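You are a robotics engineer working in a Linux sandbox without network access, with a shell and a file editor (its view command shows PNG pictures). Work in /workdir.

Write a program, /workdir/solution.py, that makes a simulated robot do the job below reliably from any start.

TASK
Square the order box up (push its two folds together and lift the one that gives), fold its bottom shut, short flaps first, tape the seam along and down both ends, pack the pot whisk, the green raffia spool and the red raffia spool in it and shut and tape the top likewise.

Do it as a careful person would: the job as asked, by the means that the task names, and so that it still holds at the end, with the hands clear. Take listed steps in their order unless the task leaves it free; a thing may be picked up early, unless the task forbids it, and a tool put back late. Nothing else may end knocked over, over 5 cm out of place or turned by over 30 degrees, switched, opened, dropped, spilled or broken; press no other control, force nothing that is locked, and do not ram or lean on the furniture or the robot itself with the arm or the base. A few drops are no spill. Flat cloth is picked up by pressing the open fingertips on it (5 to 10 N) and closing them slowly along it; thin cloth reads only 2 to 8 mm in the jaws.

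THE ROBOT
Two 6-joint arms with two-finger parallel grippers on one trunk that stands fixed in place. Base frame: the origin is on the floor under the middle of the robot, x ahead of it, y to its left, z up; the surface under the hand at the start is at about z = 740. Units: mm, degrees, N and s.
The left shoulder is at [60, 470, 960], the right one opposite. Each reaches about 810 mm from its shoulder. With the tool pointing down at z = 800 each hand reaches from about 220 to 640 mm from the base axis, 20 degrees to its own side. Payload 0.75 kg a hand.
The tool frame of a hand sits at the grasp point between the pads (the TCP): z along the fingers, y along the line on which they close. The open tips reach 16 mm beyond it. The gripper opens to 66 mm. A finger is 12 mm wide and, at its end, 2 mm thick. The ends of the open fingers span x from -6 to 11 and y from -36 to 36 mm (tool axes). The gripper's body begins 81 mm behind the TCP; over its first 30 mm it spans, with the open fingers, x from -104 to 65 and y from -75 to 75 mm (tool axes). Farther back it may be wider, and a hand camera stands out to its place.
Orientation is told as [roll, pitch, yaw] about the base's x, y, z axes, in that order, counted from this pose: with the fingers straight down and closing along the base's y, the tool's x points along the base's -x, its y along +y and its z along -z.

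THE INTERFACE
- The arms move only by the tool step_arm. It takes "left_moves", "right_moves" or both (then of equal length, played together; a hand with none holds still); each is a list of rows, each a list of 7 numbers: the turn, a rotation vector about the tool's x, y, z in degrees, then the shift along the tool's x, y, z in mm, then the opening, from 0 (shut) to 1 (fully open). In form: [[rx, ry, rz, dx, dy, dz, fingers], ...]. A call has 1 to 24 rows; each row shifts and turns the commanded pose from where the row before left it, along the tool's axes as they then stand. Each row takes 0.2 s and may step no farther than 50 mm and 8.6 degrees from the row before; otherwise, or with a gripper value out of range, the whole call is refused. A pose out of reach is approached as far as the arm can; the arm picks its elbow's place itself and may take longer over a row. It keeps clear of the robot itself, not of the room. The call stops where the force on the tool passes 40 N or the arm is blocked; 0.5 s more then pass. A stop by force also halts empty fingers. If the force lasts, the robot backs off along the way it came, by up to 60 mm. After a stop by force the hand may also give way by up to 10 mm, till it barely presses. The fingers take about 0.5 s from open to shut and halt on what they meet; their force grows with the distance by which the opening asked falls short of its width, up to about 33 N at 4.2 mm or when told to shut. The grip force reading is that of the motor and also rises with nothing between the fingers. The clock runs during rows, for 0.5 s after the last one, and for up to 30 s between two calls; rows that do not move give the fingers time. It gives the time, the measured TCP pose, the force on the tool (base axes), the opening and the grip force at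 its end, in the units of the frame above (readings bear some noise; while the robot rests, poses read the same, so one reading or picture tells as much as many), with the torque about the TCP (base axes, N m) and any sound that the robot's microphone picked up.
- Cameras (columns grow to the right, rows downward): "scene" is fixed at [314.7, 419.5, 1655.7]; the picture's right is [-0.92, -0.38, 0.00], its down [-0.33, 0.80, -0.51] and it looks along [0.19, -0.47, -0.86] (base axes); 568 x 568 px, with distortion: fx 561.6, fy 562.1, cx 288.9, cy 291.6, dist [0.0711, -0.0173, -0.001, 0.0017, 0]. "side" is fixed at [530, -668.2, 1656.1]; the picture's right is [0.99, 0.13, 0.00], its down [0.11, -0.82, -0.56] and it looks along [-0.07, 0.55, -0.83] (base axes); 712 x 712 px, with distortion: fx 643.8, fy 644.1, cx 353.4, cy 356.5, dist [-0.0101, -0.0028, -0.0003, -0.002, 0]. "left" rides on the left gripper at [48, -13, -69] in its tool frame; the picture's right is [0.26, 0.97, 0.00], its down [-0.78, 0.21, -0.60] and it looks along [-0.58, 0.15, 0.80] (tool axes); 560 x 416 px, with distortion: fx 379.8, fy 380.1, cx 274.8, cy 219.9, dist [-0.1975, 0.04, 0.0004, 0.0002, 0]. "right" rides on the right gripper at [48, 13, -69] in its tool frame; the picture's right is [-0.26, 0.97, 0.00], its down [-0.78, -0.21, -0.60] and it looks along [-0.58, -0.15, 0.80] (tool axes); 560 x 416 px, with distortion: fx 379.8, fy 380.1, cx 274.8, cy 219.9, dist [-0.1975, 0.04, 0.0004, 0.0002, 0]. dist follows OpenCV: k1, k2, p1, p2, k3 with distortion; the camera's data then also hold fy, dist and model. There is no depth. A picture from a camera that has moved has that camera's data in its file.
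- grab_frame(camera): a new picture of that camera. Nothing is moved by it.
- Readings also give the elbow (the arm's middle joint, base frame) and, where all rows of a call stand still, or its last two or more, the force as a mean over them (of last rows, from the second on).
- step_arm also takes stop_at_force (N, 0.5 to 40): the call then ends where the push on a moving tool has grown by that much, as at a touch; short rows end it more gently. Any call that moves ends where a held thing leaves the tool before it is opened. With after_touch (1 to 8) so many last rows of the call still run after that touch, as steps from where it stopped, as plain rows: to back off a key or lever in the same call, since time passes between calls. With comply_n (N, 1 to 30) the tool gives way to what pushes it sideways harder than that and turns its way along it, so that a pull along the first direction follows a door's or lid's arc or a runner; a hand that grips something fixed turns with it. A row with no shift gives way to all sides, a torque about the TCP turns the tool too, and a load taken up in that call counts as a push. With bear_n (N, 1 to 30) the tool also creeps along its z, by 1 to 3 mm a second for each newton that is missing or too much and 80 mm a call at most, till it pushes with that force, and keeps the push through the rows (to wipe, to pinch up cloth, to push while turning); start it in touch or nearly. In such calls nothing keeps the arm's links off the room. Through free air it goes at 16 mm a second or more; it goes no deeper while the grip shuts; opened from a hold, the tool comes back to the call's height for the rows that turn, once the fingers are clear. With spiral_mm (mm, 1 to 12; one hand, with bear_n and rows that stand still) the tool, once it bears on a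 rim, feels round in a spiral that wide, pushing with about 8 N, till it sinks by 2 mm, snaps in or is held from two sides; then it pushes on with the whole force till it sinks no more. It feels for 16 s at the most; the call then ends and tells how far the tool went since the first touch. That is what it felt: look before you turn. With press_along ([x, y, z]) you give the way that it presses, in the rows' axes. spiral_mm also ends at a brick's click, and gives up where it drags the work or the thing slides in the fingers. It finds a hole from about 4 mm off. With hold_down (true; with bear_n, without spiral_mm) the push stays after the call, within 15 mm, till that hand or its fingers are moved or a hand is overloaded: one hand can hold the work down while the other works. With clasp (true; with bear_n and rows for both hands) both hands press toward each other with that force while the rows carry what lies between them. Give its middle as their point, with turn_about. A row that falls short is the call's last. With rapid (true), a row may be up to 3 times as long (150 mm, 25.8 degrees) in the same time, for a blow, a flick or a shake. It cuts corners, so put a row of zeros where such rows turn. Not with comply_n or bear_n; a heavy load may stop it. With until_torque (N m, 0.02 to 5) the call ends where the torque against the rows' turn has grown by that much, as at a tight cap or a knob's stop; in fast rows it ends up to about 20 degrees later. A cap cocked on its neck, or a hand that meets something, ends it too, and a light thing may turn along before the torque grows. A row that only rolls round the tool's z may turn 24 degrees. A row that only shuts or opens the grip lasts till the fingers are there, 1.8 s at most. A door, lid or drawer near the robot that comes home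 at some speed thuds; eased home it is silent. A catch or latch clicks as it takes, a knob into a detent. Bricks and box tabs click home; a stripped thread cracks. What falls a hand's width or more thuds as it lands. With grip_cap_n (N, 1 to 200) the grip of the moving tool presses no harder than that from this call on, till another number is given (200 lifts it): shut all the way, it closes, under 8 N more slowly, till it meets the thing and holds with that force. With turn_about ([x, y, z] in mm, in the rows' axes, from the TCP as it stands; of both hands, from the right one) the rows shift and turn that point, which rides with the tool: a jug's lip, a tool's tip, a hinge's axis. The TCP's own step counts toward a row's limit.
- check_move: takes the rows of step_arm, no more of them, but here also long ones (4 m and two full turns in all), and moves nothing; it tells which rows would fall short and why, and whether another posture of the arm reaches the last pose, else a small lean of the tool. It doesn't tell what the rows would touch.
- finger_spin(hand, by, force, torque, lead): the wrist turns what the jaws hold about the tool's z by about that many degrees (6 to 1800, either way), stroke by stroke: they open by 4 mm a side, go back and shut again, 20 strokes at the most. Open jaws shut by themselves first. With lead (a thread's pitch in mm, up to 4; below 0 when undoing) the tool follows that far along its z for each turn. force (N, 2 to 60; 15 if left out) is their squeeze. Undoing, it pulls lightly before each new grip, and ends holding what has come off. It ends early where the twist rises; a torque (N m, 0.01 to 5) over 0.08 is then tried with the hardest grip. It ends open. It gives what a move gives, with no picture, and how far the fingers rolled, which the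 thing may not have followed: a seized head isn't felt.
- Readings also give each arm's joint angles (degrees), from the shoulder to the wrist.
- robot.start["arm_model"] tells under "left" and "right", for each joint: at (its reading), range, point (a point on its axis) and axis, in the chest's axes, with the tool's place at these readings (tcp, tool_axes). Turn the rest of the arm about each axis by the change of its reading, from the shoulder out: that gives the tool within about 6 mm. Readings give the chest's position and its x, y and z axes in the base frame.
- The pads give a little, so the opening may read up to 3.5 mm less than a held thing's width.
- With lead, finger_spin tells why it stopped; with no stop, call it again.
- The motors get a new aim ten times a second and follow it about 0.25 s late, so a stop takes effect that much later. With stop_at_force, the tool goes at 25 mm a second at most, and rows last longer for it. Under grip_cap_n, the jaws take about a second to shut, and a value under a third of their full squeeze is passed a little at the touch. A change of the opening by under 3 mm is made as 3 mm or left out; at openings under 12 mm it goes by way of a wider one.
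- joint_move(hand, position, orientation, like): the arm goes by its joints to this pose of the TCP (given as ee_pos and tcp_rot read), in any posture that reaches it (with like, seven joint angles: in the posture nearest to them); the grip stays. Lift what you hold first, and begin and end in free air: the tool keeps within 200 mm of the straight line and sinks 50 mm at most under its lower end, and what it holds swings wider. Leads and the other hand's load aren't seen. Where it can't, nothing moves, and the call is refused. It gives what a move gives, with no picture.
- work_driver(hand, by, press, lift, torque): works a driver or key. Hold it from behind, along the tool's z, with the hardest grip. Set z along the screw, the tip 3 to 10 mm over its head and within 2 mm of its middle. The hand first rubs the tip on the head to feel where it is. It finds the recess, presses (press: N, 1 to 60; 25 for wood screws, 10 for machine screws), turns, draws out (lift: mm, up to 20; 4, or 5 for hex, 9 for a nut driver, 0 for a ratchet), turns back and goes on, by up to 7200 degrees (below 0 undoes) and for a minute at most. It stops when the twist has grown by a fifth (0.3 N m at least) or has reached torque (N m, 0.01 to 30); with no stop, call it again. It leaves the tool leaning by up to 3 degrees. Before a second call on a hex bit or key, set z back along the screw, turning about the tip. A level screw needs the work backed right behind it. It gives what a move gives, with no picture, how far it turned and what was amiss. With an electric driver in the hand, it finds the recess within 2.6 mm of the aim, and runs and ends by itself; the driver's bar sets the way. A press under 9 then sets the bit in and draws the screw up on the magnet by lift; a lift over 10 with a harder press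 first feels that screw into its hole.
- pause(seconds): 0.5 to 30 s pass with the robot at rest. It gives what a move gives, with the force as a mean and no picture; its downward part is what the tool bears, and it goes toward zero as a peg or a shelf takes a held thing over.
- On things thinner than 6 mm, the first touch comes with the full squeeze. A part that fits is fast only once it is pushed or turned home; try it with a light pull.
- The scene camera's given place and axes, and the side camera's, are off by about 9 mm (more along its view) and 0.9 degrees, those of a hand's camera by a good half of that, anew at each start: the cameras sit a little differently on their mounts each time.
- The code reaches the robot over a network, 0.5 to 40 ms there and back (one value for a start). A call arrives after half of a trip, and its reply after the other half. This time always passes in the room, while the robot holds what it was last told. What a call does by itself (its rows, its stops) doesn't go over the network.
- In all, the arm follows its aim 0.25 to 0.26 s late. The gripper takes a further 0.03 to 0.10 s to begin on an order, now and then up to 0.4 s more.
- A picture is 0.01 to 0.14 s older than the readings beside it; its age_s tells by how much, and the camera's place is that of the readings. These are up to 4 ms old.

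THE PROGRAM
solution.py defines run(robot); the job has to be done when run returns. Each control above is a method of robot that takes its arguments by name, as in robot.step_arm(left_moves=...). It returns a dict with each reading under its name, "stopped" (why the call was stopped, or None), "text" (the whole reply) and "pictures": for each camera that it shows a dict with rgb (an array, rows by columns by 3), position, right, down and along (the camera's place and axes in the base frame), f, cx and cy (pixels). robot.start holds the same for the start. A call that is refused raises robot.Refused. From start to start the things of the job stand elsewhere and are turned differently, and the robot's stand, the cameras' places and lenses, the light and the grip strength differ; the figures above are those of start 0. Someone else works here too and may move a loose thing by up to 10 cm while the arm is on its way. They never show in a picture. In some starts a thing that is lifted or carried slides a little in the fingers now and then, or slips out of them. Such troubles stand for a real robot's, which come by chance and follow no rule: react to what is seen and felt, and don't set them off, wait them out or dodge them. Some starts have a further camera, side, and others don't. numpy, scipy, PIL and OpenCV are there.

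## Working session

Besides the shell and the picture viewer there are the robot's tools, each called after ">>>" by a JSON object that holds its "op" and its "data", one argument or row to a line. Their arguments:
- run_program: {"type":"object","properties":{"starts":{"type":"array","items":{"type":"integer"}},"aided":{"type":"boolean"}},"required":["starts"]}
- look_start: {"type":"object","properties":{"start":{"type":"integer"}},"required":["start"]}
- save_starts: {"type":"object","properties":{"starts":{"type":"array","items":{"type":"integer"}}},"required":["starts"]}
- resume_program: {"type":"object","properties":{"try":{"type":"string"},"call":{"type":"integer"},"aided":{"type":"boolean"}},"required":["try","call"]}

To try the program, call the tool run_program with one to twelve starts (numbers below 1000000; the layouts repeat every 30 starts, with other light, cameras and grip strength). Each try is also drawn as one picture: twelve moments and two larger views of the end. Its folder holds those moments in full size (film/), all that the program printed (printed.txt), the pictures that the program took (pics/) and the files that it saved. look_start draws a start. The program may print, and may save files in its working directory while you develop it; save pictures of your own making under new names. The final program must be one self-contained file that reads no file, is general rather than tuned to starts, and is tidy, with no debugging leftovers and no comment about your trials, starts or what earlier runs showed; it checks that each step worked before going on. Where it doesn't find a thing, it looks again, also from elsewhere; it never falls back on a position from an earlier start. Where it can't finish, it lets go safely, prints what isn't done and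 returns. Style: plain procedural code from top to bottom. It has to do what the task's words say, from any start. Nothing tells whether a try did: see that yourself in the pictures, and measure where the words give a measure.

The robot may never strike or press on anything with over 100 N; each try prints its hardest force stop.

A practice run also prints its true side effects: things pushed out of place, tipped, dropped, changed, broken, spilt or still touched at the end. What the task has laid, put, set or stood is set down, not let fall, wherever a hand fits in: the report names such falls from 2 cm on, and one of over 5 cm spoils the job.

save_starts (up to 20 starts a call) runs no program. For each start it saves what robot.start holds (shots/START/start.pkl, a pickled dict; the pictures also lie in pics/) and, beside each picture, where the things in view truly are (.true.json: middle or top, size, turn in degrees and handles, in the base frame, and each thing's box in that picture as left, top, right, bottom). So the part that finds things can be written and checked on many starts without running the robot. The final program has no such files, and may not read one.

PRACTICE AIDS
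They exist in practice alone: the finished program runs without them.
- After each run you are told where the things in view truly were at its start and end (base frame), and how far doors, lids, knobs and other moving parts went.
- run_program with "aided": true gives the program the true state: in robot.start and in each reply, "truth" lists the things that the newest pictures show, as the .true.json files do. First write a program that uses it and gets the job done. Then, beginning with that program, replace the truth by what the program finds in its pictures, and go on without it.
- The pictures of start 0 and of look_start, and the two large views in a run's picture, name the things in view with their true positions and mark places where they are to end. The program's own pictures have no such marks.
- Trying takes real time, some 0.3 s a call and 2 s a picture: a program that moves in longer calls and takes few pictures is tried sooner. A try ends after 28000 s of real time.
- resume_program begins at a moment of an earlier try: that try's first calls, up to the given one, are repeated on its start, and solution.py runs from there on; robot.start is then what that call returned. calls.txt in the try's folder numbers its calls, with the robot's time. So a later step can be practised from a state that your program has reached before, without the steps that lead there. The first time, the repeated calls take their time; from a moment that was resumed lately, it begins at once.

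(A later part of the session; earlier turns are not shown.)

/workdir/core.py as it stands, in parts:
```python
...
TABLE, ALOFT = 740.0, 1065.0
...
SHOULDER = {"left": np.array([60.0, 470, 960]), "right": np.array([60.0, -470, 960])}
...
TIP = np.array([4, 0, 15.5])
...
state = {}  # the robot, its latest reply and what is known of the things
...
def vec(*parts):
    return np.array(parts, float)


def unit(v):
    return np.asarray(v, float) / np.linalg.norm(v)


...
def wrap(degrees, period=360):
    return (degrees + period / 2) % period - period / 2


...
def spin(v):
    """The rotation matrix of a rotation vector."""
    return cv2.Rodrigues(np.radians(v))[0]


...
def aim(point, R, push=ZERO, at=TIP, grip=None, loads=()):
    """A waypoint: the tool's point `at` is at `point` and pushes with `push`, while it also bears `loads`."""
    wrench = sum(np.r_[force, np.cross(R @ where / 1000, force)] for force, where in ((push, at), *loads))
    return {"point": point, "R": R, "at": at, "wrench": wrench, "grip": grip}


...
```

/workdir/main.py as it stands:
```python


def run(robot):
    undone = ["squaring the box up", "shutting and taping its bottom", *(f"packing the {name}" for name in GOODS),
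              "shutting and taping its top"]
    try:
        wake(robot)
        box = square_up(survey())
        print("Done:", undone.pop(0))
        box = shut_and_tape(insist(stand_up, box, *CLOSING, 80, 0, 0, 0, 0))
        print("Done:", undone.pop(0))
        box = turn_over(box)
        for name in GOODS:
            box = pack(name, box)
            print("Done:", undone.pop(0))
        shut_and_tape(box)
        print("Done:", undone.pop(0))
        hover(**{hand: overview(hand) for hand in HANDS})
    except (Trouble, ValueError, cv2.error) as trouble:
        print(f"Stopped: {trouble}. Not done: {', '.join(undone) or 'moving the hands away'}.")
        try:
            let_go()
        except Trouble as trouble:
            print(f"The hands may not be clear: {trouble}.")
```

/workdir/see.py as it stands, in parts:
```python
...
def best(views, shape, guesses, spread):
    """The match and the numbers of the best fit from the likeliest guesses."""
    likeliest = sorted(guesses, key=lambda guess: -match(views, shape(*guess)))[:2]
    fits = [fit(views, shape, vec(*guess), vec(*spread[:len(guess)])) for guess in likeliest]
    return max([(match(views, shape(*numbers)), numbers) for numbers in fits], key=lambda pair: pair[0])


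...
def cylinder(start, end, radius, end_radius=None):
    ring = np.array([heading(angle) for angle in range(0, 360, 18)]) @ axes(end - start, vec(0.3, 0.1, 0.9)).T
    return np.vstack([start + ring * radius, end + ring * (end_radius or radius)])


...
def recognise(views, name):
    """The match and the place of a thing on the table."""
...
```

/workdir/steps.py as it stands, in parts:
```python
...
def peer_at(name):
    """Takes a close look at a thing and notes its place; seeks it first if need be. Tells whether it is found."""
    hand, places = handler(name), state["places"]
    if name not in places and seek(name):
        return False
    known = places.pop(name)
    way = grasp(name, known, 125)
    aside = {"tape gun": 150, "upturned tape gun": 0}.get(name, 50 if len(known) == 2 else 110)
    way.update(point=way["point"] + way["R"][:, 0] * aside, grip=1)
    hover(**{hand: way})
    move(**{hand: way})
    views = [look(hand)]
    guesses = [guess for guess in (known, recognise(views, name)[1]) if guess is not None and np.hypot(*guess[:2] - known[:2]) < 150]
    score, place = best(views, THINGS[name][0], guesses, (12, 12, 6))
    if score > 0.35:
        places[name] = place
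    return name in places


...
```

```bash
cd /workdir; sed -n 330,712p steps.py
```

```text
        way = vec(cos(angle), sin(angle))
        return tips(radius * way[1] - 3 * way[0], radius * way[0] + 3 * way[1], lean, push * way)
    start = tips(-40, 56, 20)
    hover(left=start[0], right=start[1])
    both([start], step=20)
    settle(*HANDS)
    both([arc(*stage) for stage in ((0, 56, 2, 18), (25, 56, 5, 16), (50, 56, 4, 16), (75, 54, 4, 16), (100, 50, 4, 14),
                                    (125, 46, 5, 10), (145, 43, 6, 5), (160, 42, 9, 0))], step=10)
    call("pause", seconds=5)
    both([tips(40, -20, 10), tips(40, 30, 15), tips(0, 100, 25)], step=15)


def fold_longs(box):
    """Folds the near long flap in, then the far one. The left hand's open fingers stay on them, one on each.

    The left hand first backs the far flap near its hinge; then the right hand's lower finger backs the near wall.
    The left arm is soft this way, so its push is set by how far it lags or leads."""
    middle, u, v = opening(box)
    tools = leaning(heading(box[2] + 150), 33), leaning(unit(u * 0.4 - v), 46, -u)
    lever, push = (1, 4.5) if state["worked"] else (1.26, 7.5)  # creases that have been folded before are softer

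    def tips(far, near, inward=0):
        return [aim(middle - u * (46 + 4 * side) + side * v * across + Z * high * lever, R, -side * v * inward - Z * down, TIP + Y * 33, 1)
                for side, R, (across, high, down) in zip((1, -1), tools, (far, near))]
    near, far = np.minimum(box[6:], (0, 20))
    start = tips((100 - 72 * sin(far), 28, 0), (103 - 72 * sin(near), 44 * cos(near), 0))
    hover(left=start[0], right=start[1])
    both([start], step=20)
    settle(*HANDS)
    state["worked"] = True
    back, hold = (79, 29, 0), (30, 3, 14)
    for far, near, share in ((back, (79, 45, 0), 0.6), (back, (69, 45, 1), 1), (back, (54, 42, 3), 1), (back, (35, 33, 6), 0.8),
                             (back, (30, 17, 10), 0.55), (back, hold, 0.25), ((88, 44, 0), hold, 0), ((74, 44, 1), hold, 1), ((56, 41, 4), hold, 1),
                             ((38, 30, 8), hold, 0.8), ((30, 15, 12), hold, 0.3), ((29, 3, 18), hold, 0)):
        ways = tips(far, near, push * share)
        both([ways], step=8)
        misses = [fingertip(hand, way["at"]) - way["point"] for hand, way in zip(HANDS, ways)]
        push = np.clip(push + 0.1 * share * (misses[0] @ v + 4), 2, 10.5)
    away = tips(far, (85, 55, 0))[1]
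    move(right=[away, above(away)])
    if np.linalg.norm(np.array(misses) * (0.5, 0.5, 1), axis=1).max() > 12:
        raise Trouble("the hands do not rest on level flaps")


def flaps_down(box):
    """True if the left hand, from where it holds the flaps, sees no card where the near one would stand up."""
    views = [look("left")]
    return match(views, standing_box(*box)) > match(views, standing_box(*box[:6], 35, 90)) + 0.13


# ---------------------------------------------------------------- taping

ROLLER, PINCH, GUN_MIDDLE = vec(142, -52, 0), vec(-57, -17, 0), vec(20, -8, 0)  # in the gun's axes
SWING, REAR = 50, 60  # how far the gun hangs down from square to the fingers; the handle's end, behind the usual pinch
GRASP = vec(0, 0, -3)  # the handle's place between the pads: deeper it twists, and nearer the tips it slips
BESIDE = vec(420, -500, 1180)  # where the hand has room to turn the gun round


def slant(place):
    """How far the hand leans back along the handle of a gun that lies far off."""
    out = place[:2] - SHOULDER["right"][:2]
    return np.clip((np.linalg.norm(out) - 430) * 0.17, 0, 30) * np.clip(2 * cos(place[2] - bearing(out)), -1, 1)


def raised_handle(place, dip, high=0, back=0, facing=0):
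    """A waypoint for the hand on the gun's handle, with the gun tipped that far about its nose."""
    a, length = heading(place[2]), 153 - PINCH[0] + back
    nose = vec(*place[:2], TABLE + high) + spin(Z * place[2]) @ vec(153, PINCH[1], 0)
    point = nose + spin(np.cross(Z, a) * dip) @ (Z * 29 - a * length)
    skew = wrap(180 + facing + bearing(nose - a * length - SHOULDER["right"]) - place[2])
    R = spin(Z * (skew - np.clip(skew, -166, 166))) @ leaning(-a, slant(place), a * cos(facing))
    return aim(point, R, Z * 2.5 * (dip > 0), GRASP)


def gun_at(point, yaw, pitch, push, sway):
    """A waypoint for the right hand with the gun's roller at this point, if the gun has swayed that far in the grip."""
    swing, length = state["hold"]
    R = spin(Y * (sway - swing)) @ np.diag([1.0, -1, -1])
    roller, weight = (GRASP + R @ (part - PINCH + X * length) for part in (ROLLER, GUN_MIDDLE))
    upright = spin(Z * yaw) @ spin(Y * (pitch - 2 * cos(pitch))) @ spin(X * 90)
    return aim(point, upright @ R.T, push, roller, loads=[(Z * 4.5, weight)])


def gun_way(place):
    """Waypoints for the gun from just above its place to the side of the box, the hand turning round on the way."""
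    swing, length = state["hold"]
    lifted = raised_handle(place, swing - slant(place), 40, length)
    ways = ((lifted["point"], lifted["R"]), (vec(*lifted["point"][:2], 1130), lifted["R"]), (BESIDE, lifted["R"]), (BESIDE, DOWN))
    return [aim(point, R, Z * 4.5, GRASP) for point, R in ways]


def at_home(place, slack):
    return state["home"] is not None and np.linalg.norm((place - state["home"])[:2]) < slack and abs(wrap(place[2] - state["home"][2])) < 19


def take_gun():
    """Takes the tape gun by its handle. In a light grip it swings nose down, along the fingers."""
    place = pick("tape gun", grip_cap_n=17)
    state.update(hold=vec(0, 5), home=state["home"] if state["borrowed"] or at_home(place, 32) else place, borrowed=True)
    move(right=[raised_handle(place, (SWING + 5 - slant(place)) * part) for part in (0.2, 0.45, 0.7, 1)], step=15)
    fingers(right=0, grip_cap_n=200)
    state["hold"][0] = SWING
    move(right=gun_way(place))


def take_upturned_gun():
    """Takes a gun that has fallen on its back by the end of its handle, and lets it swing through the fingers."""
    place = pick("upturned tape gun", grip_cap_n=17)
    state["hold"] = vec(SWING + 5, REAR)
    ways = [raised_handle(place, dip, high, REAR, 180) for dip, high in ((15, 0), (35, 0), (55, 0), (65, 170))]
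    move(right=ways + [aim(BESIDE, R, Z * 4.5, GRASP) for R in (DOWN, leaning(-X, 45))], step=15, turn=5)
    fingers(right=0, grip_cap_n=200)


def return_gun():
    """Sets the gun's nose down where it lay, and lowers its handle in a light grip."""
    place, (swing, length) = state["home"], state["hold"]
    dip = swing - slant(place)
    move(right=gun_way(place)[::-1])
    move(right=raised_handle(place, dip - 4, 0, length), step=10)
    fingers(right=0, grip_cap_n=17)
    move(right=[raised_handle(place, dip * part, 0, length) for part in (0.7, 0.4, 0.15, 0)], step=12)
    fingers(right=66, grip_cap_n=200)
    move(right=aimed("right", Z * 80), step=15)
    state["places"]["tape gun"] = place


def put_gun_back():
    """Returns the tape gun and sees that it lies as it did, wherever it has got to."""
    for _ in range(5):
        if holding("right"):
            tried(return_gun)
        found = state["borrowed"] and (peer_at("tape gun") or peer_at("tape gun"))
        state["borrowed"] &= not (found and at_home(state["places"]["tape gun"], 26))
        if not state["borrowed"]:
            return
        tried(take_gun if found else take_upturned_gun)
    raise Trouble("the tape gun is not back in its place")


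def sampled(view, picture, origin, down, right):
    """A picture's values at the points origin + down[row] + right[column]."""
    eye, R = standpoint(view)
    seen = (origin + down[:, None] + right - eye) @ R @ view["lens"].T
    return cv2.remap(np.float32(picture), np.float32(seen[..., :2] / seen[..., 2:]), None, cv2.INTER_LINEAR)


def on_seam(view, box):
    """The box, shifted and turned to suit its seam, which shows as a thin dark line unless tape hides it."""
    middle, u, v = opening(box)
    along = np.arange(-10, 120, 4)
    top = sampled(view, view["light"], middle + Z * 3, np.outer(along, u), np.outer(np.arange(-36, 37), v))
    groove = np.clip(np.minimum(top[:, :-10], top[:, 10:]) - top[:, 5:-5], 0, 0.15)
    lines = [(start, slope) for start in range(-19, 20) for slope in np.linspace(-0.1, 0.1, 21)]
    votes = [groove[range(len(along)), np.int32(31.5 + start + slope * along)].mean() for start, slope in lines]
    start, slope = lines[np.argmax(votes)] if max(votes) > 0.06 else (0, 0)
    return np.r_[box[:2] + v[:2] * start, box[2] + np.degrees(slope), box[3:]]


def roller_offset(before, box, along):
    """How far the roller is beside the seam and above the flaps, as the left hand sees it from along the seam."""
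    after = look("left")
    middle, u, v = opening(box)
    across, high = np.arange(-140, 70), np.arange(-30, 130)
    change = np.clip(np.abs(after["shades"] - before["shades"]).sum(axis=2), 0.2, 0.5)
    corner = np.zeros((36, 50), np.float32)  # the roller's near end; a finger may hide the other
    corner[12:, 18:] = 1
    scores = cv2.matchTemplate(sampled(after, change, middle + u * (along - 11), np.outer(high, Z), np.outer(across, v)),
                               corner, cv2.TM_CCOEFF_NORMED)
    _, score, _, (column, row) = cv2.minMaxLoc(scores)
    return vec(across[column + 18] + 28, high[row + 12] + 11) if score > 0.5 and high[row + 12] < 60 else None


def tape(box, sway):
    """Runs one strip of tape up the right wall, along the seam and down the left wall, and tears it off.

    The left hand watches the roller along the first half. Farther on, the gun is taken to sway by `sway` degrees."""
    empty = look("left")
    box = on_seam(empty, box)
    middle, u, v = opening(box)
    offset, top = 0, 12

    def roll(along, high, pitch, inward=0, down=0, aside=0):
        point = middle + u * along + v * (aside + offset) + Z * (high + 2.5)
        return gun_at(point, box[2], pitch, -u * inward - Z * down, sway * np.clip((20 - along) / 170, 0, 1))

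    def touch(way, normal, most=12):
        """Presses the roller on. Returns how far it stays off its aim in the direction of `normal`."""
        move(right=way, step=6)
        miss = fingertip("right", way["at"]) - way["point"]
        if np.linalg.norm(miss) > most + 23:
            raise Trouble("the roller does not run as it should")
        return np.clip(miss @ normal, -most, most)
    move(right=roll(260, 40, 100, aside=-80))
    for _ in range(3):
        move(right=roll(200, 30, 100, aside=-25))
        settle("right")
        seen = roller_offset(empty, box, 200)
        if seen is None:
            raise Trouble("the gun's roller is not to be seen")
        aside = seen[0] + 25
        state["hold"] += vec(aside / 9.5, np.clip(30 - seen[1], -8, 8))
        offset -= aside * 0.63
        if abs(aside) < 7:
            break
    move(right=[roll(195, 0, 125), roll(185, -30, 150), roll(172, -52, 152)], step=15)
    settle("right")
    wall = 153 + touch(roll(153, -52, 152, 6), u)
    move(right=[roll(wall, -48, 152, 6.5, -2), roll(wall, 14, 152, 6.5, -2, 4), roll(wall + 6, 30, 150)], step=6)
    move(right=[roll(150, 38, 125), roll(112, 32, 97)], step=12)
    for along in (108, 70, 20):
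        top += touch(roll(along, top, 95, 0, 11), Z) * 0.8
        seen = roller_offset(empty, box, along)
        aside = 0 if seen is None else np.clip(seen[0] + 2, -12, 12)
        state["hold"][0] += aside / 9.5
        offset -= aside * 0.4
    side, spot = leaning(unit(v - u * 0.6), 45), middle - u * 30 + v * 58 + Z * 3
    move(left=[aimed("left", Z * 30), aim(spot + Z * 35, side, grip=0), aim(spot, side), aim(spot, side, -Z * 16)], step=12)
    for along in (-40, -95, -140):
        top += touch(roll(along, top, 95, 0, 11), Z) * 0.7
    move(right=[roll(-152, 28, 85), roll(-172, 22, 55), roll(-172, -10, 19)], step=12)
    settle("right")
    wall = -153 - max(touch(roll(-153, -10, 19, -6, 0, -3), -u, 18), -5)
    lag = 0
    for high, down, aside in ((-4, -1, -3), (-30, 2, -3), (-54, 2, -3), (-22, -2, 6), (0, -2, 6), (12, -2, 6)):
        lag = touch(roll(wall, high - lag, 19, -6.5, down, aside), Z, 25)
    move(right=[roll(-175, 35, 30), roll(-205, 80, 85)], step=10)
    rise("left")
    move(right=[roll(-150, 80, 90, aside=-90), roll(150, 50, 95, aside=-130)])


def tape_shades(view, box, side):
    """How much yellower than the card the strip is, from the middle of the top to low on one end wall."""
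    middle, u, v = opening(box)
    path = [u * side * along + Z * 2 for along in range(0, 128, 9)] + [u * side * 141 - Z * depth for depth in range(14, 52, 9)]
    yellow = np.ma.array(view["shades"][..., 1], mask=view["colours"] == DARK).filled(np.nan)
    strip, card = (sampled(view, yellow, middle, np.array(path), np.outer(across, v))
                   for across in (np.r_[-14:15:4], np.r_[-60:-35:6, 36:61:6]))
    return (np.ma.median(np.ma.masked_invalid(strip), axis=1) - np.ma.median(np.ma.masked_invalid(card), axis=1)).filled(np.nan)


def taped(box):
    """Looks at the box from both ends. True if the strip has no gap."""
    middle, u, v = opening(box)
    ways = {hand: gaze(hand, middle + side * u * 250 - v * 30 + Z * 110, middle + side * u * 125 + Z * 15)
            for hand, side in zip(HANDS, (-1, 1))}
    hover(**ways)
    move(**ways)
    shades = np.array([tape_shades(look(hand), box, side) for hand, side in zip(HANDS, (-1, 1))])
    return not np.any(shades < np.r_[[0.2] * 15, [0.045] * 5])


def shut_and_tape(box):
    box = insist(seat, box, *CLOSING, 90, *box[4:])
    box = insist(fold_shorts, box, *box[:4], 90, 90, *box[6:])
    box[6:] = SPREAD * state["turned"]
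    for sway in (0, 3, -3, 0, 5, -5):
        if tried(fold_longs, box):
            box = find_box((*box[:6], 90, 90), free=["right"])
            laid = flaps_down(box) and tried(take_gun) and tried(tape, box, sway)
            put_gun_back()
            box = find_box(box)
            if laid and taped(box):
                return box
        print("The seam is not yet taped all along.")
        box = find_box(*[(*box[:6], flap, flap) for flap in (-35, 10, 50, 90)])
        if np.any(abs(box[:3] - CLOSING) > (70, 70, 20)):
            break
    raise Trouble("the seam can't be taped")


# ---------------------------------------------------------------- turning the box over and packing it

def clasp(place, across, high, roll, push, out=0, leans=(85, 85), grip=0):
    """Waypoints for both hands' fingertips on the end walls. They hold only when nearly square to the walls."""
    u, v = heading(place[2]), heading(place[2] + 90)
    return [aim(vec(*place[:2], TABLE + high) + v * across + side * u * (141 + out),
                leaning(side * u, lean) @ spin(Z * side * roll), -side * u * push, grip=grip) for side, lean in zip((-1, 1), leans)]


def shove(box):
    """Takes the standing box between the open fingertips and turns it on the table."""
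    def between(place, push, out=0, lean=83):
        return clasp(place, 0, 135, 0, push, out + 2, (32, lean), 1)
    start = between(box, 0, 25, 45)
    hover(left=start[0], right=start[1])
    both([start, between(box, 0, 18)], step=20)
    both([between(box, 0), between(box, 9)], step=7)
    both([between(TIPPING, *stage) for stage in ((9,), (0,), (0, 25), (0, 30, 45))], step=12, turn=4)


def tip_over(box):
    """Clasps the end walls and lays the box down with its open end toward the robot.

    The fingertips are level with its centre of weight, so it hangs as it is to lie even if it turns between them."""
    goal = TIPPING + X * 50
    start = clasp(box, -50, 170, 0, 0, 30, (45, 45))
    hover(left=start[0], right=start[1])
    both([start, clasp(box, -50, 126, 0, 0, 18)], step=20)
    settle(*HANDS)
    both([clasp(box, -50, 126, 0, 0, 2), clasp(box, -50, 126, 0, 12)], step=6)
    both([clasp(box, -40, 175, 15, 12), clasp(box, -10, 205, 45, 12), clasp(goal, -10, 200, 90, 12),
          clasp(goal, -10, 155, 90, 12)], step=12, turn=6)
    both([clasp(goal, -10, 126, 90, 12), clasp(goal, -10, 126, 90, 0), clasp(goal, -10, 130, 90, 0, 25)], step=6)
    both([clasp(goal, -10, 220, 45, 0, 50, (50, 50))])


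def spread(box):
    """Pinches both long flaps and bends them outward, so far that they stay out of the hand's way."""
    middle, u, v = opening(box)

    def pinch(angle, radius=32, grip=None):
        return [aim(middle + side * (u * 75 + v * 76.5) + turn @ Z * radius, turn @ leaning(side * u, lean), grip=grip)
                for side, turn, lean in ((-1, spin(u * angle), 20), (1, spin(-u * angle), 30 + angle * 0.4))]
    start = pinch(0, 100, 1)
    hover(left=start[0], right=start[1])
    both([start])
    settle(*HANDS)
    both([pinch(0)], step=15)
    fingers(left=0, right=0)
    if min(map(gap, HANDS)) < 1:
        raise Trouble("the fingers have missed a flap")
    both([pinch(angle) for angle in (25, 50, 74)], step=10, turn=5)
    call("pause", seconds=2)
    both([pinch(40)], step=10, turn=5)
    fingers(left=66, right=66)
    both([pinch(40, 85)], step=15)


def way_in(name, box, low):
    """Waypoints down into the box. The whisk goes in with its left end first, beside the middle; the spools stand next to it."""
    middle, u, v = opening(box)
    floor = vec(*middle[:2], 0)
    if name == "pot whisk":
        return [aim(floor + u * along - v * across + Z * high, spin(-u * 5) @ leaning(-u, lean)) for along, across, high, lean in
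                ((15, 0, 1015, 20), (15, 0, 955, 20), (-10, 0, 935, 18), (-10, 5, 880, 12), (0, 12, 840, 9), (0, 12, low, 8))]
    along = -46 if name == GOODS[1] else 28
    return [aim(floor + u * along + v * across + Z * high, leaning(-v, 10)) for across, high in
            ((25, 1015), (30, 890), (39, 835), (36, low))]


def put_in(name, box):
    """Takes a good from the table and sets it down in the box."""
    pick(name)
    ways = way_in(name, box, max(aimed("left")["point"][2] + 3, TABLE + 37))
    move(left=[above(aimed("left"), 1015), ways[0]], step=20)
    settle("left")
    move(left=ways[1:], step=10)
    if not holding("left"):
        raise Trouble(f"the {name} has slipped out of the fingers")
    fingers(left=min(gap("left") + (10 if name == "pot whisk" else 16), 66))
    move(left=[aimed("left", Z * 60), above(aimed("left"), 1000)], step=15)


def inside(name, box):
    """Looks into the box for the good's colour, where no other good should have it."""
    middle, u, v = opening(box)
    way = gaze("left", middle + Z * 270 - v * 20, middle - Z * 100)
    hover(left=way)
    view = look("left")
    along = np.arange(-135, 136) if name == "pot whisk" else np.arange(-95, 70)
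    floor = sampled(view, view["colours"] == THINGS[name][1], middle - Z * 85, np.outer(along, u), np.outer(np.arange(-70, 71), v))
    return floor.sum() > 150


def pack(name, box):
    for _ in range(4):
        box = find_box(box)
        move(right=overview("right"))
        if tried(put_in, name, box) or (seek(name) and inside(name, box)):
            return box
    raise Trouble(f"the {name} can't be packed")


def turn_over(box):
    """Stands the box on its taped bottom, with its long flaps spread."""
    state["taped"] = True
    box = insist(shove, box, *TIPPING, *box[3:])
    box = insist(tip_over, box, *TIPPING + X * 50, 90)
    state["turned"] = True
    box = insist(stand_up, box, *PACKING, 90, 0, 0, 0, 0)
    box[6:] = SPREAD  # the fingers tell better than a picture whether the flaps are spread
    return insist(spread, box, *box)
```

```bash
cd /workdir; cat see.py; cat E; cat P
```

```text
# ---------------------------------------------------------------- seeing

DARK, PLAIN, CARD, RED, GREEN = range(5)
CORNERS = np.array([[i, j, k] for i in (0, 1) for j in (0, 1) for k in (0, 1)])
MARGIN = 70
FINGER = ((14.7, (0.1, 9.7), (32.3, 33.7)), (-39.2, (-17.4, 21.6), (36.7, 54.3)))  # at two z: from and to in x and y


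def look(camera):
    """A new picture without its distortion, with its pixels sorted by colour and the outlines of coloured things."""
    picture = call("grab_frame", camera=camera)["pictures"][camera]
    view = {"camera": camera, "place": picture["position"],
            "axes": np.column_stack([picture["right"], picture["down"], picture["along"]])}
    if camera in HANDS:
        p, R, q = reading(camera)
        sag = 0.38 * (np.cross(Z, R[:, 2]) @ jacobian(camera, q)[3:]) * [0, 0, 0, 1, 1, 0]
        view.update(place=R.T @ (view["place"] - p), axes=R.T @ view["axes"], q=q + sag)
    lens = np.array([[picture["f"], 0, picture["cx"]], [0, picture.get("fy", picture["f"]), picture["cy"]], [0, 0, 1]])
    view["lens"] = lens + MARGIN * np.outer(X + Y, Z)
    size = [length + 2 * MARGIN for length in picture["rgb"].shape[1::-1]]
    maps = cv2.initUndistortRectifyMap(lens, vec(*picture.get("dist", [0] * 5)), None, view["lens"], size, cv2.CV_32FC1)
    rgb = cv2.remap(cv2.GaussianBlur(np.float32(picture["rgb"]), (0, 0), 0.9), *maps, cv2.INTER_LINEAR)
    red, green, blue = np.log(rgb + 4).transpose(2, 0, 1)
    warmth, yellow = red - green + 0.08 * green, green - blue + 0.1 * green  # the same in light and shade
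    if camera not in state["table"]:
        x, y, _ = on_level(view, np.indices(size[::-1])[::-1].T, TABLE).T
        zone = (abs(x - 450) < 150) & (abs(y + 100) < 450)
        zone &= (green > np.percentile(green[zone], 96) - 0.2) & (rgb.max(axis=2) < 252)
        state["table"][camera] = [np.median(shade[zone]) for shade in (warmth, yellow, green)]
    warmth, yellow, light = (shade - table for shade, table in zip((warmth, yellow, green), state["table"][camera]))
    lit = rgb.max(axis=2) > 0.13 * np.exp(state["table"][camera][2])
    colours = np.select([~lit, warmth > yellow + 0.3, (warmth < -0.15) & (yellow > 0.2), warmth > 0.07, light > -1.1],
                        [DARK, RED, GREEN, CARD, PLAIN], DARK)
    arms = np.zeros(colours.shape, np.uint8)
    for _, polygon in silhouettes(view, [part for hand in HANDS if hand != camera for part in arm_parts(hand)]):
        cv2.fillConvexPoly(arms, np.int32(polygon), 1)
    colours[(arms > 0) & (colours == PLAIN)] = DARK
    coloured = ndimage.binary_dilation(cv2.medianBlur(np.uint8(colours > PLAIN), 5))
    clear = ~ndimage.binary_dilation(ndimage.binary_opening(colours == DARK, np.ones((4, 4))), iterations=4)
    return {**view, "colours": np.uint8(colours), "light": light, "shades": np.dstack([warmth, yellow, light]),
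            "outline": border(coloured, clear)}


def border(mask, clear):
    """The points on the mask's edge: column, row, the way out, and whether clear of dark things that may hide more."""
    down, right = np.gradient(cv2.GaussianBlur(np.float32(~mask), (0, 0), 2))
    more, edges = np.dstack([right, down, clear]), [np.diff(mask, axis=axis) for axis in (0, 1)]
    return np.vstack([np.hstack([np.argwhere(edge)[:, ::-1] + np.eye(2)[1 - axis] / 2, np.delete(more, 0, axis)[edge]])
                      for axis, edge in enumerate(edges)])


def own_fingers(views):
    """A view in the tool's frame of the open fingers: they are what stays dark in a hand's pictures."""
    view = {key: value for key, value in views[0].items() if key != "q"}
    column, row = np.int32(view["lens"][:2, 2])
    bright = ndimage.label(np.sort([each["light"] for each in views], axis=0)[-2] > -0.75)[0]
    middle = np.zeros(bright.shape, bool)
    middle[row - 140:row + 140, column - 230:column + 230] = True
    finger = np.array([[x, y, z] for z, xs, ys in FINGER for x in xs for y in ys])
    outline = border(~ndimage.binary_fill_holes(bright == bright[row, column]), middle)
    return {**view, "outline": outline[outline[:, 4] > 0], "parts": [(DARK, finger), (DARK, finger * [1, -1, 1])]}


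def standpoint(view):
    """The camera's place and axes when it took the picture."""
    error = errors[view["camera"]]
    p, R = forward(view["camera"], view["q"] + error[6:]) if "q" in view else (ZERO, np.eye(3))
    return p + R @ (view["place"] + error[:3]), R @ view["axes"] @ spin(error[3:6])


def on_level(view, pixels, height):
    """Where the rays through these pixels meet a level plane."""
    eye, R = standpoint(view)
    rays = np.insert(np.asarray(pixels, float), 2, 1, axis=-1) @ (R @ np.linalg.inv(view["lens"])).T
    return eye + rays * (height - eye[2]) / np.minimum(rays[..., 2:], -1e-3)


def silhouettes(view, parts):
    """The colour and the polygon in the picture of each convex part, the farthest first."""
    eye, R = standpoint(view)
    out = []
    for colour, points in sorted(view.get("parts", parts), key=lambda part: -np.linalg.norm(part[1].mean(axis=0) - eye)):
        seen = (points - eye) @ R @ view["lens"].T
        pixels = seen[:, :2] / np.maximum(seen[:, 2:], 15)
        out.append((colour, pixels[cv2.convexHull(np.float32(pixels), returnPoints=False)[:, 0]]))
    return out


def outside(view, parts, outline):
    """How far each point of an outline lies outside the parts' silhouette (below 0 within), and the way out there."""
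    distance, out = np.full(len(outline), 1e3), np.zeros((len(outline), 2))
    for _, polygon in silhouettes(view, parts):
        sides = np.roll(polygon, -1, axis=0) - polygon
        normals = sides[:, ::-1] * [1, -1] / (np.hypot(*sides.T)[:, None] + 1e-9)
        beyond = outline[:, :2] @ normals.T - (polygon * normals).sum(axis=1)
        nearer = beyond.max(axis=1) < distance
        distance[nearer], out[nearer] = beyond[nearer].max(axis=1), normals[beyond[nearer].argmax(axis=1)]
    return distance, out


def along_silhouette(view, parts, limit):
    """Some of the outline's points that are near the silhouette and face its way."""
    distance, out = outside(view, parts, view["outline"])
    facing = view["outline"][:, 2:4]
    points = view["outline"][(abs(distance) < limit) & ((facing * out).sum(axis=1) > 0.6 * np.hypot(*facing.T))]
    return points[::len(points) // 300 + 1]


def match(views, parts):
    """Up to 1: how well the parts' colours are seen where they would be, and none just beside them."""
    score = area = 0
    for view in views:
        seen = view["colours"][::2, ::2]
        drawn = np.zeros(seen.shape, np.uint8)
        for colour, polygon in silhouettes(view, parts):
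            cv2.fillConvexPoly(drawn, np.int32(polygon * 8), colour, shift=4)
        score -= np.count_nonzero((cv2.dilate(drawn, np.ones((9, 9))) > 0) & (cv2.dilate(drawn, None) == 0) & (seen > PLAIN))
        seen, drawn = seen[drawn > 0], drawn[drawn > 0]
        weight = np.where(drawn == CARD, 1, 2)
        score += weight @ ((seen == drawn) * 1.0 - (seen == PLAIN) - 0.3 * ((seen > PLAIN) & (seen != drawn)))
        area += weight @ np.where(seen == DARK, 0.25, 1)
    return score / (area + 20)


def fit(views, shape, guess, spread, reach=(30, 10, 4)):
    """The numbers, within about `spread` of the guess, with which shape(*numbers) has the outlines seen."""
    change = np.zeros(len(guess))
    for limit in reach:
        parts = shape(*(guess + change * spread))
        near = [along_silhouette(view, parts, limit * 1.5) for view in views]

        def misses(change):
            parts = shape(*(guess + change * spread))
            miss = np.concatenate([outside(view, parts, points)[0] for view, points in zip(views, near)]) / (limit / 3)
            miss = np.where(np.vstack(near)[:, 4], miss, np.maximum(miss, 0))
            return np.r_[np.sign(miss) * np.sqrt(np.log1p(miss ** 2)) * 0.3, change]
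        change = least_squares(misses, change, max_nfev=12, xtol=1e-4, ftol=1e-3).x
    return guess + change * spread


def best(views, shape, guesses, spread):
    """The match and the numbers of the best fit from the likeliest guesses."""
    likeliest = sorted(guesses, key=lambda guess: -match(views, shape(*guess)))[:2]
    fits = [fit(views, shape, vec(*guess), vec(*spread[:len(guess)])) for guess in likeliest]
    return max([(match(views, shape(*numbers)), numbers) for numbers in fits], key=lambda pair: pair[0])


def climb(views, shape, guess, strides):
    """The match and the place that strides in x, y and yaw lead to from a guess, as long as the match grows."""
    top = match(views, shape(*guess)), vec(*guess)
    for stride in strides:
        for _ in range(5):
            turn = top[1][2] if len(guess) == 3 else 0
            moves = (spin(Z * turn) * [1, 1, 0.5]).T[:len(guess), :len(guess)] * stride
            tries = [(match(views, shape(*place)), place) for place in top[1] + np.vstack([moves, -moves])]
            if max(score for score, _ in tries) <= top[0]:
                break
            top = max(tries, key=lambda pair: pair[0])
    return top


def block(corner, *edges):
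    return corner + CORNERS @ np.array(edges)


def cylinder(start, end, radius, end_radius=None):
    ring = np.array([heading(angle) for angle in range(0, 360, 18)]) @ axes(end - start, vec(0.3, 0.1, 0.9)).T
    return np.vstack([start + ring * radius, end + ring * (end_radius or radius)])


def arm_parts(hand):
    q, (p, R) = joints(hand), pose(hand)
    elbow = SHOULDER[hand] + spin(Z * MIRROR[hand] * q[0]) @ spin(Y * q[1]) @ vec(60, 0, 300)
    wrist = p - R[:, 2] * WRIST
    links = [cylinder(end + unit(end - start) * 35, start, 52) for start, end in ((SHOULDER[hand], elbow), (elbow, wrist), (p, wrist))]
    head = [block(vec(-25, -77, -105), X * 50, Y * 154, Z * 40), block(vec(-115, -33, -155), X * 115, Y * 66, Z * 55)]
    return [(DARK, points) for points in links + [p + points @ R.T for points in head]]


def box_parts(middle, u, w, corner, near=(0, 0, 0, 0), far=(0, 0, 0, 0)):
    """The box with its long walls along u. The left, right, front and back flaps on the side w are `near`."""
    n = np.cross(w, u)
    across = u * cos(corner) + n * sin(corner)
    walls, flaps = [], []
    for index, side in enumerate((-1, 1, -1, 1)):
        centre, along, out, width, height, flap, length = (
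            (middle + side * u * 137.5, across, side * np.cross(across, w), 75, 57, 69, 74) if index < 2 else
            (middle + side * across * 75, u, side * n, 138, 61, 134, 75.5))
        walls.append(block(centre - along * width - w * height, along * 2 * width, w * 2 * height, out * 3.5))
        for end, angle in ((w, near[index]), (-w, far[index])):
            flaps.append(block(centre + end * height - along * flap, along * 2 * flap,
                               (end * cos(angle) - out * sin(angle)) * length, (out * cos(angle) + end * sin(angle)) * 3.5))
    return [(CARD, points) for points in (np.vstack(walls), *flaps)]


def lying_box(x, y, yaw, corner=1.6):
    u = heading(yaw)
    return box_parts(vec(x, y, TABLE + 3.5 + 75 * sin(corner)), u, np.cross(u, Z), corner, far=[90 * state["taped"]] * 4)


def standing_box(x, y, yaw, corner, *flaps):
    """The box on its open top flaps, or on its shut bottom once it is turned over."""
    middle, lower = (vec(x, y, TABLE + 64.5), [90] * 4) if state["turned"] else (vec(x, y, TABLE + 136), [0] * 4)
    return box_parts(middle, heading(yaw), Z, corner, flaps, lower)


def any_box(*numbers):
    return standing_box(*numbers) if len(numbers) > 4 else lying_box(*numbers)


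def spool(colour, x, y, yaw=None):
    """A raffia spool that stands, or lies with its axis that way."""
    axis = Z if yaw is None else heading(yaw)
    middle = vec(x, y, TABLE + (28 if yaw is None else 26))
    return [(shade, cylinder(middle + axis * start, middle + axis * end, radius))
            for shade, start, end, radius in ((CARD, -28, -25, 26), (colour, -25, 25, 23.5), (CARD, 25, 28, 26))]


def whisk(x, y, yaw):
    """The pot whisk, with its bound end that way."""
    middle, axis = vec(x, y, TABLE + 24), heading(yaw)
    return [(colour, cylinder(middle + axis * start, middle + axis * end, *radii)) for colour, start, end, *radii in
            ((CARD, -123, 62, 23, 19), (RED, 62, 76, 23), (GREEN, 76, 105, 22), (CARD, 105, 123, 18))]


def tape_gun(x, y, yaw, roll=0):
    """The tape gun with its nose that way. Rolled over about its handle, it shows a grey plate."""
    parts = [(CARD, cylinder(vec(35, 22, -24), vec(35, 22, 24), 54)), (RED, cylinder(vec(35, 22, 24), vec(35, 22, 26), 36)),
             (RED, block(vec(-153, -11, -15), X * 125, Y * 21.6, Z * 30)),
             (CARD, block(vec(146, -39, -24), vec(-69, 95, 0), vec(-1, -1, 0), Z * 48))]
    parts += [(DARK, np.array([(-45, -19, -28), (-45, 37, -28), (70, 42, -28), (153, -28, -28), (145, -41, -28)]))] * (roll > 0)
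    return [(colour, vec(x, y, TABLE + 29 - roll / 45) + (points @ spin(X * roll).T - Y * 17) @ spin(Z * yaw).T) for colour, points in parts]


# Each loose thing's shape, a colour that gives it away, and where that colour lies on it.
THINGS = {"pot whisk": (whisk, GREEN, vec(90, 0, 32)),
          "green raffia spool": (lambda *place: spool(GREEN, *place), GREEN, Z * 32),
          "red raffia spool": (lambda *place: spool(RED, *place), RED, Z * 32),
          "tape gun": (tape_gun, RED, vec(35, 5, 56)),
          "upturned tape gun": (lambda *place: tape_gun(*place, 180), RED, vec(-95, -17, 30))}
GOODS = list(THINGS)[:3]


def handler(name):
    return "left" if name in GOODS else "right"


def recognise(views, name):
    """The match and the place of a thing on the table."""
    shape, colour, mark = THINGS[name]
    patches = []
    for view in views:
        _, _, sizes, middles = cv2.connectedComponentsWithStats(np.uint8(view["colours"] == colour))
        patches += list(on_level(view, middles[1:][sizes[1:, 4] > 25], TABLE + mark[2]))
    found = [(0, None)]
    for patch in patches:
        if 150 < patch[0] < 750 and -250 < patch[1] * -MIRROR[handler(name)] < 850:
            guesses = [(*(patch - spin(Z * yaw) @ mark)[:2], yaw) for yaw in range(0, 360, 8 if mark[0] else 45)]
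            guesses += [] if mark[0] else [patch[:2] + (dx, dy) for dx in (-15, 0, 15) for dy in (-15, 0, 15)]
            found.append(climb(views, shape, max(guesses, key=lambda guess: match(views, shape(*guess))), (10, 5, 2)))
    return max(found, key=lambda pair: pair[0])


def calibrate(views, box):
    """Finds the flat box and, from how it looks from many sides, the errors of the cameras and the joints."""
    def shape(x, y, yaw, *rest):
        errors["left"], errors["right"], errors["scene"] = np.split(vec(*rest), (12, 24))
        return lying_box(x, y, yaw)
    own = [4, 3, 6, 0.35, 0.35, 0.35, 1, 0.7, 0.7, 2.5, 1.7, 2.5]
    spread = vec(50, 50, 10, *own, *own, 9, 9, 9, 1, 1, 1)
    fingers_seen = [own_fingers([view for view in views if view["camera"] == hand]) for hand in HANDS]
    numbers = fit(views + fingers_seen, shape, np.r_[box, np.zeros(30)], spread, (45, 15, 6, 3))
    shape(*numbers)
    return numbers[:3]


def gaze(hand, eye, target, roll=0):
    """A waypoint that puts the hand's camera at `eye` and has it look at `target`."""
    along = unit(target - eye)
    R = spin(along * roll) @ axes(along, -Z) @ axes(vec(-0.58, -0.15 * MIRROR[hand], 0.8), X).T
    return aim(eye, R, at=vec(48, 13 * MIRROR[hand], -69), grip=1)


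def viewpoint(hand, target, back, aside, height, roll):
    """A view of the target from that far back toward the hand's shoulder and that far to the side."""
    out = (target - SHOULDER[hand])[:2]
    radius = np.clip(np.linalg.norm(out) - back, 260, 500)
    eye = SHOULDER[hand] + heading(bearing(out) + np.degrees(aside * MIRROR[hand] / radius)) * radius
    return gaze(hand, vec(*eye[:2], height), target, roll * MIRROR[hand])


def overview(hand, attempt=0):
    """A view of the hand's side of the table; each attempt has another."""
    back, aside = ((220, 0), (280, 170), (200, -170))[attempt % 3]
    y = (170 if hand == "left" else -480) + (0, 180, -180)[attempt // 3]
    return viewpoint(hand, vec(450, y, TABLE), back, aside, 1150, 0)


def survey():
    """Finds the flat box, and on it the errors of the cameras and the joints."""
    for attempt in range(3):
        hover(**{hand: overview(hand, attempt) for hand in HANDS})
        views, close = [look(camera) for camera in ("scene", *HANDS)], []
        guesses = [(x, y, yaw) for x in range(300, 660, 40) for y in range(-460, 80, 40) for yaw in range(-126, -50, 12)]
        _, box = best(views, lying_box, guesses, (50, 50, 10))
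        for hand in HANDS:
            for view in ((300, 0, 1100, 0), (150, -200, 1130, -50), (80, 0, 1140, 80), (150, 200, 1130, 50)):
                move(**{hand: viewpoint(hand, vec(*box[:2], TABLE), *view)})
                close.append(look(hand))
                views += [look("scene")] if view[1] else []
            move(**{hand: overview(hand)})
        known = {hand: errors[hand][6:].copy() for hand in HANDS}
        box = calibrate(views + close, box)
        for hand in HANDS:
            arm[hand]["q"] = arm[hand]["q"] + errors[hand][6:] - known[hand]
        if min(match([view], lying_box(*box)) for view in close) > 0.75:
            return np.r_[box, 0]
    raise Trouble("the flat box is not to be seen")


def seek(*names, attempts=9):
    """Looks over the table for these things, all of one hand's side, and notes their places. Returns the missing."""
    hand, missing, views = handler(names[0]), list(names), []
    for attempt in range(attempts):
        hover(**{hand: overview(hand, attempt)})
        views = views[-1:] + [look(hand)]
        for name in missing[:]:
            score, place = recognise(views, name)
            if score > (0.45 if attempt else 0.6):
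                state["places"][name] = place
                missing.remove(name)
        if not missing:
            break
    return missing


def find_box(*guesses, free=HANDS):
    """Looks at the box, which should be about as in one of the guesses, and most likely as in the first.

    A guess holds the box's x, y and yaw, the angle of its corner and, if it stands, those of its upper flaps."""
    target, shut = any_box(*guesses[0])[0][1].mean(axis=0), vec(*guesses[0][4:]) > 80
    spread = (30, 30, 10, 2 if state["taped"] or shut.any() else 12, *[2 if shut.all() else 20] * 4)
    for back, aside, enough in ((330, 0, 0.78), (270, 170, 0.72), (270, -170, 0.66)):
        hover(**{hand: viewpoint(hand, target, back, aside, 1150, 0) for hand in free})
        views = [look(camera) for camera in ("scene", *free)]
        for span in ([0], range(-3, 4)):
            shifts = [vec(x * 35, y * 35, yaw * 10) for x in span for y in span for yaw in span]
            score, box = best(views, any_box, [(*(guess[:3] + shift), *guess[3:]) for guess in guesses for shift in shifts], spread)
            if score > enough:
                return box
    raise Trouble("the box does not look as it should")
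#!/usr/bin/env python3
# E run... : the end views of each strip check, one row per try -> v/a.png
import sys,glob,os,cv2,numpy as np
rows=[]
for r in sys.argv[1:]:
  for d in sorted(glob.glob('/workdir/runs/%s*'%r.replace('_','_start'))):
    P={int(os.path.basename(f)[:3] if os.path.basename(f)[3]=='_' else os.path.basename(f)[:4]):f for f in glob.glob(d+'/pics/*.png')}
    pairs=[i for i in sorted(P) if i>100 and 'left' in P[i] and 'right' in P.get(i+1,'') and i-1 not in P]
    if len(pairs)>2:
        k=int(np.argmax(np.diff(pairs)>170)) if (np.diff(pairs)>170).any() else len(pairs)-2
        print(d,pairs); pairs=[pairs[k],pairs[-1]]
    ims=[cv2.resize(cv2.imread(P[j])[20:400,60:500],(220,228),interpolation=cv2.INTER_AREA) for i in pairs for j in (i,i+1)]
    ims+=[np.zeros((228,220,3),np.uint8)]*(4-len(ims))
    f=cv2.imread(sorted(glob.glob(d+'/film/*.png'))[-1]); s=cv2.imread(sorted(glob.glob(d+'/film/*.png'))[0])
    T=[i for i in sorted(P) if 'scene' in P[i] and 'left' in P.get(i+1,'') and 'right' in P.get(i+2,'')]
    L=[i for i in sorted(P) if i>250 and 'left' in P[i] and 'left' in P.get(i+2,'')+P.get(i+3,'') and i-1 not in P and any(0<i-t<12 for t in T)]
    k=[t for t in T if L and t>L[-1]][:1]; ins=cv2.resize(cv2.imread(P[k[0]+1])[60:400,110:450],(228,228),interpolation=cv2.INTER_AREA) if k else np.zeros((228,228,3),np.uint8)
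    row=np.hstack(ims+[ins]+[cv2.resize(x[:,x.shape[1]//2-x.shape[0]//2:x.shape[1]//2+x.shape[0]//2],(228,228),interpolation=cv2.INTER_AREA) for x in (s,f)]); cv2.putText(row,d[14:],(4,16),0,.5,(0,255,255),1); rows.append(row)
cv2.imwrite('/workdir/v/a.png',np.vstack(rows))
#!/usr/bin/env python3
# P cols width run_start:idx,idx,fN ... -> v/a.png (program pictures; fN = film frame)
import sys,glob,cv2,numpy as np
n,w=int(sys.argv[1]),int(sys.argv[2]); ims=[]
for a in sys.argv[3:]:
    r,ids=a.split(':'); d='/workdir/runs/'+r.replace('_','_start')
    for i in ids.split(','):
        f=sorted(glob.glob(d+'/film/*.png'))[int(i[1:])] if i[0]=='f' else glob.glob(d+'/pics/%03d_*.png'%int(i))[0]
        im=cv2.imread(f); h=int(w*.76); k=min(w/im.shape[1],h/im.shape[0]); im=cv2.resize(im,None,fx=k,fy=k,interpolation=cv2.INTER_AREA)[:h,:w]
        c=np.zeros((h,w,3),np.uint8); c[:im.shape[0],:im.shape[1]]=im; cv2.putText(c,r[4:]+' '+f.split('/')[-1][:-4],(4,14),0,.5,(0,255,255),1); ims.append(c)
ims+=[ims[0]*0]*(-len(ims)%n)
cv2.imwrite('/workdir/v/a.png',np.vstack([np.hstack(ims[i:i+n]) for i in range(0,len(ims),n)]))
```

```bash
cd /workdir; awk 'length>126{print FILENAME":"FNR": "length}' core.py see.py steps.py main.py; python3 -m pyflakes solution.py 2>&1 | head
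```

```text
see.py:177: 135
see.py:233: 128
see.py:234: 141
see.py:350: 132
steps.py:42: 133
steps.py:211: 128
steps.py:220: 129
steps.py:352: 139
steps.py:361: 128
steps.py:362: 148
steps.py:417: 130
steps.py:422: 140
steps.py:564: 128
steps.py:568: 128
steps.py:607: 132
steps.py:660: 129
steps.py:664: 129
steps.py:691: 131
python3.13: No module named pyflakes
```

```bash
cd /workdir; cp core.py old/core_113.py; cp see.py old/see_113.py; cp steps.py old/steps_113.py
cat > ed1.py <<'EOF'
def sub(fn, a, b):
    s=open(fn).read(); assert s.count(a)==1,(fn,a,s.count(a)); open(fn,'w').write(s.replace(a,b))
sub('see.py','''    links = [cylinder(end + unit(end - start) * 35, start, 52) for start, end in ((SHOULDER[hand], elbow), (elbow, wrist), (p, wrist))]
''','''    links = [cylinder(end + unit(end - start) * 35, start, 52)
             for start, end in ((SHOULDER[hand], elbow), (elbow, wrist), (p, wrist))]
''')
sub('see.py','''    return [(colour, vec(x, y, TABLE + 29 - roll / 45) + (points @ spin(X * roll).T - Y * 17) @ spin(Z * yaw).T) for colour, points in parts]
''','''    middle = vec(x, y, TABLE + 29 - roll / 45)
    return [(colour, middle + (points @ spin(X * roll).T - Y * 17) @ spin(Z * yaw).T) for colour, points in parts]
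''')
sub('see.py','''            score, box = best(views, any_box, [(*(guess[:3] + shift), *guess[3:]) for guess in guesses for shift in shifts], spread)
''','''            shifted = [(*(guess[:3] + shift), *guess[3:]) for guess in guesses for shift in shifts]
            score, box = best(views, any_box, shifted, spread)
''')
sub('steps.py','''    guesses = [guess for guess in (known, recognise(views, name)[1]) if guess is not None and np.hypot(*guess[:2] - known[:2]) < 150]
''','''    guesses = [guess for guess in (known, recognise(views, name)[1])
               if guess is not None and np.hypot(*guess[:2] - known[:2]) < 150]
''')
sub('steps.py','''        return [aim(middle - u * (46 + 4 * side) + side * v * across + Z * high * lever, R, -side * v * inward - Z * down, TIP + Y * 33, 1)
''','''        return [aim(middle - u * (46 + 4 * side) + side * v * across + Z * high * lever, R,
                    -side * v * inward - Z * down, TIP + Y * 33, 1)
''')
sub('steps.py','''    for far, near, share in ((back, (79, 45, 0), 0.6), (back, (69, 45, 1), 1), (back, (54, 42, 3), 1), (back, (35, 33, 6), 0.8),
                             (back, (30, 17, 10), 0.55), (back, hold, 0.25), ((88, 44, 0), hold, 0), ((74, 44, 1), hold, 1), ((56, 41, 4), hold, 1),
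                             ((38, 30, 8), hold, 0.8), ((30, 15, 12), hold, 0.3), ((29, 3, 18), hold, 0)):
''','''    for far, near, share in ((back, (79, 45, 0), 0.6), (back, (69, 45, 1), 1), (back, (54, 42, 3), 1),
                             (back, (35, 33, 6), 0.8), (back, (30, 17, 10), 0.55), (back, hold, 0.25),
                             ((88, 44, 0), hold, 0), ((74, 44, 1), hold, 1), ((56, 41, 4), hold, 1),
                             ((38, 30, 8), hold, 0.8), ((30, 15, 12), hold, 0.3), ((29, 3, 18), hold, 0)):
''')
sub('steps.py','''    return state["home"] is not None and np.linalg.norm((place - state["home"])[:2]) < slack and abs(wrap(place[2] - state["home"][2])) < 19
''','''    home = state["home"]
    return home is not None and np.linalg.norm((place - home)[:2]) < slack and abs(wrap(place[2] - home[2])) < 19
''')
sub('steps.py','''    for sway in (0, 3, -3, 0, 5, -5):''','''    for sway in (0, 5, 0, -3, 8, -5):''')
sub('steps.py','''    """Waypoints down into the box. The whisk goes in with its left end first, beside the middle; the spools stand next to it."""''','''    """Waypoints down into the box. The whisk goes in left end first, beside the middle; the spools stand next to it."""''')
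EOF
python3 ed1.py && ./mk see.py steps.py main.py && cp solution.py old/final_114.py && wc solution.py
```

```text
 1435  9609 68595 solution.py
```

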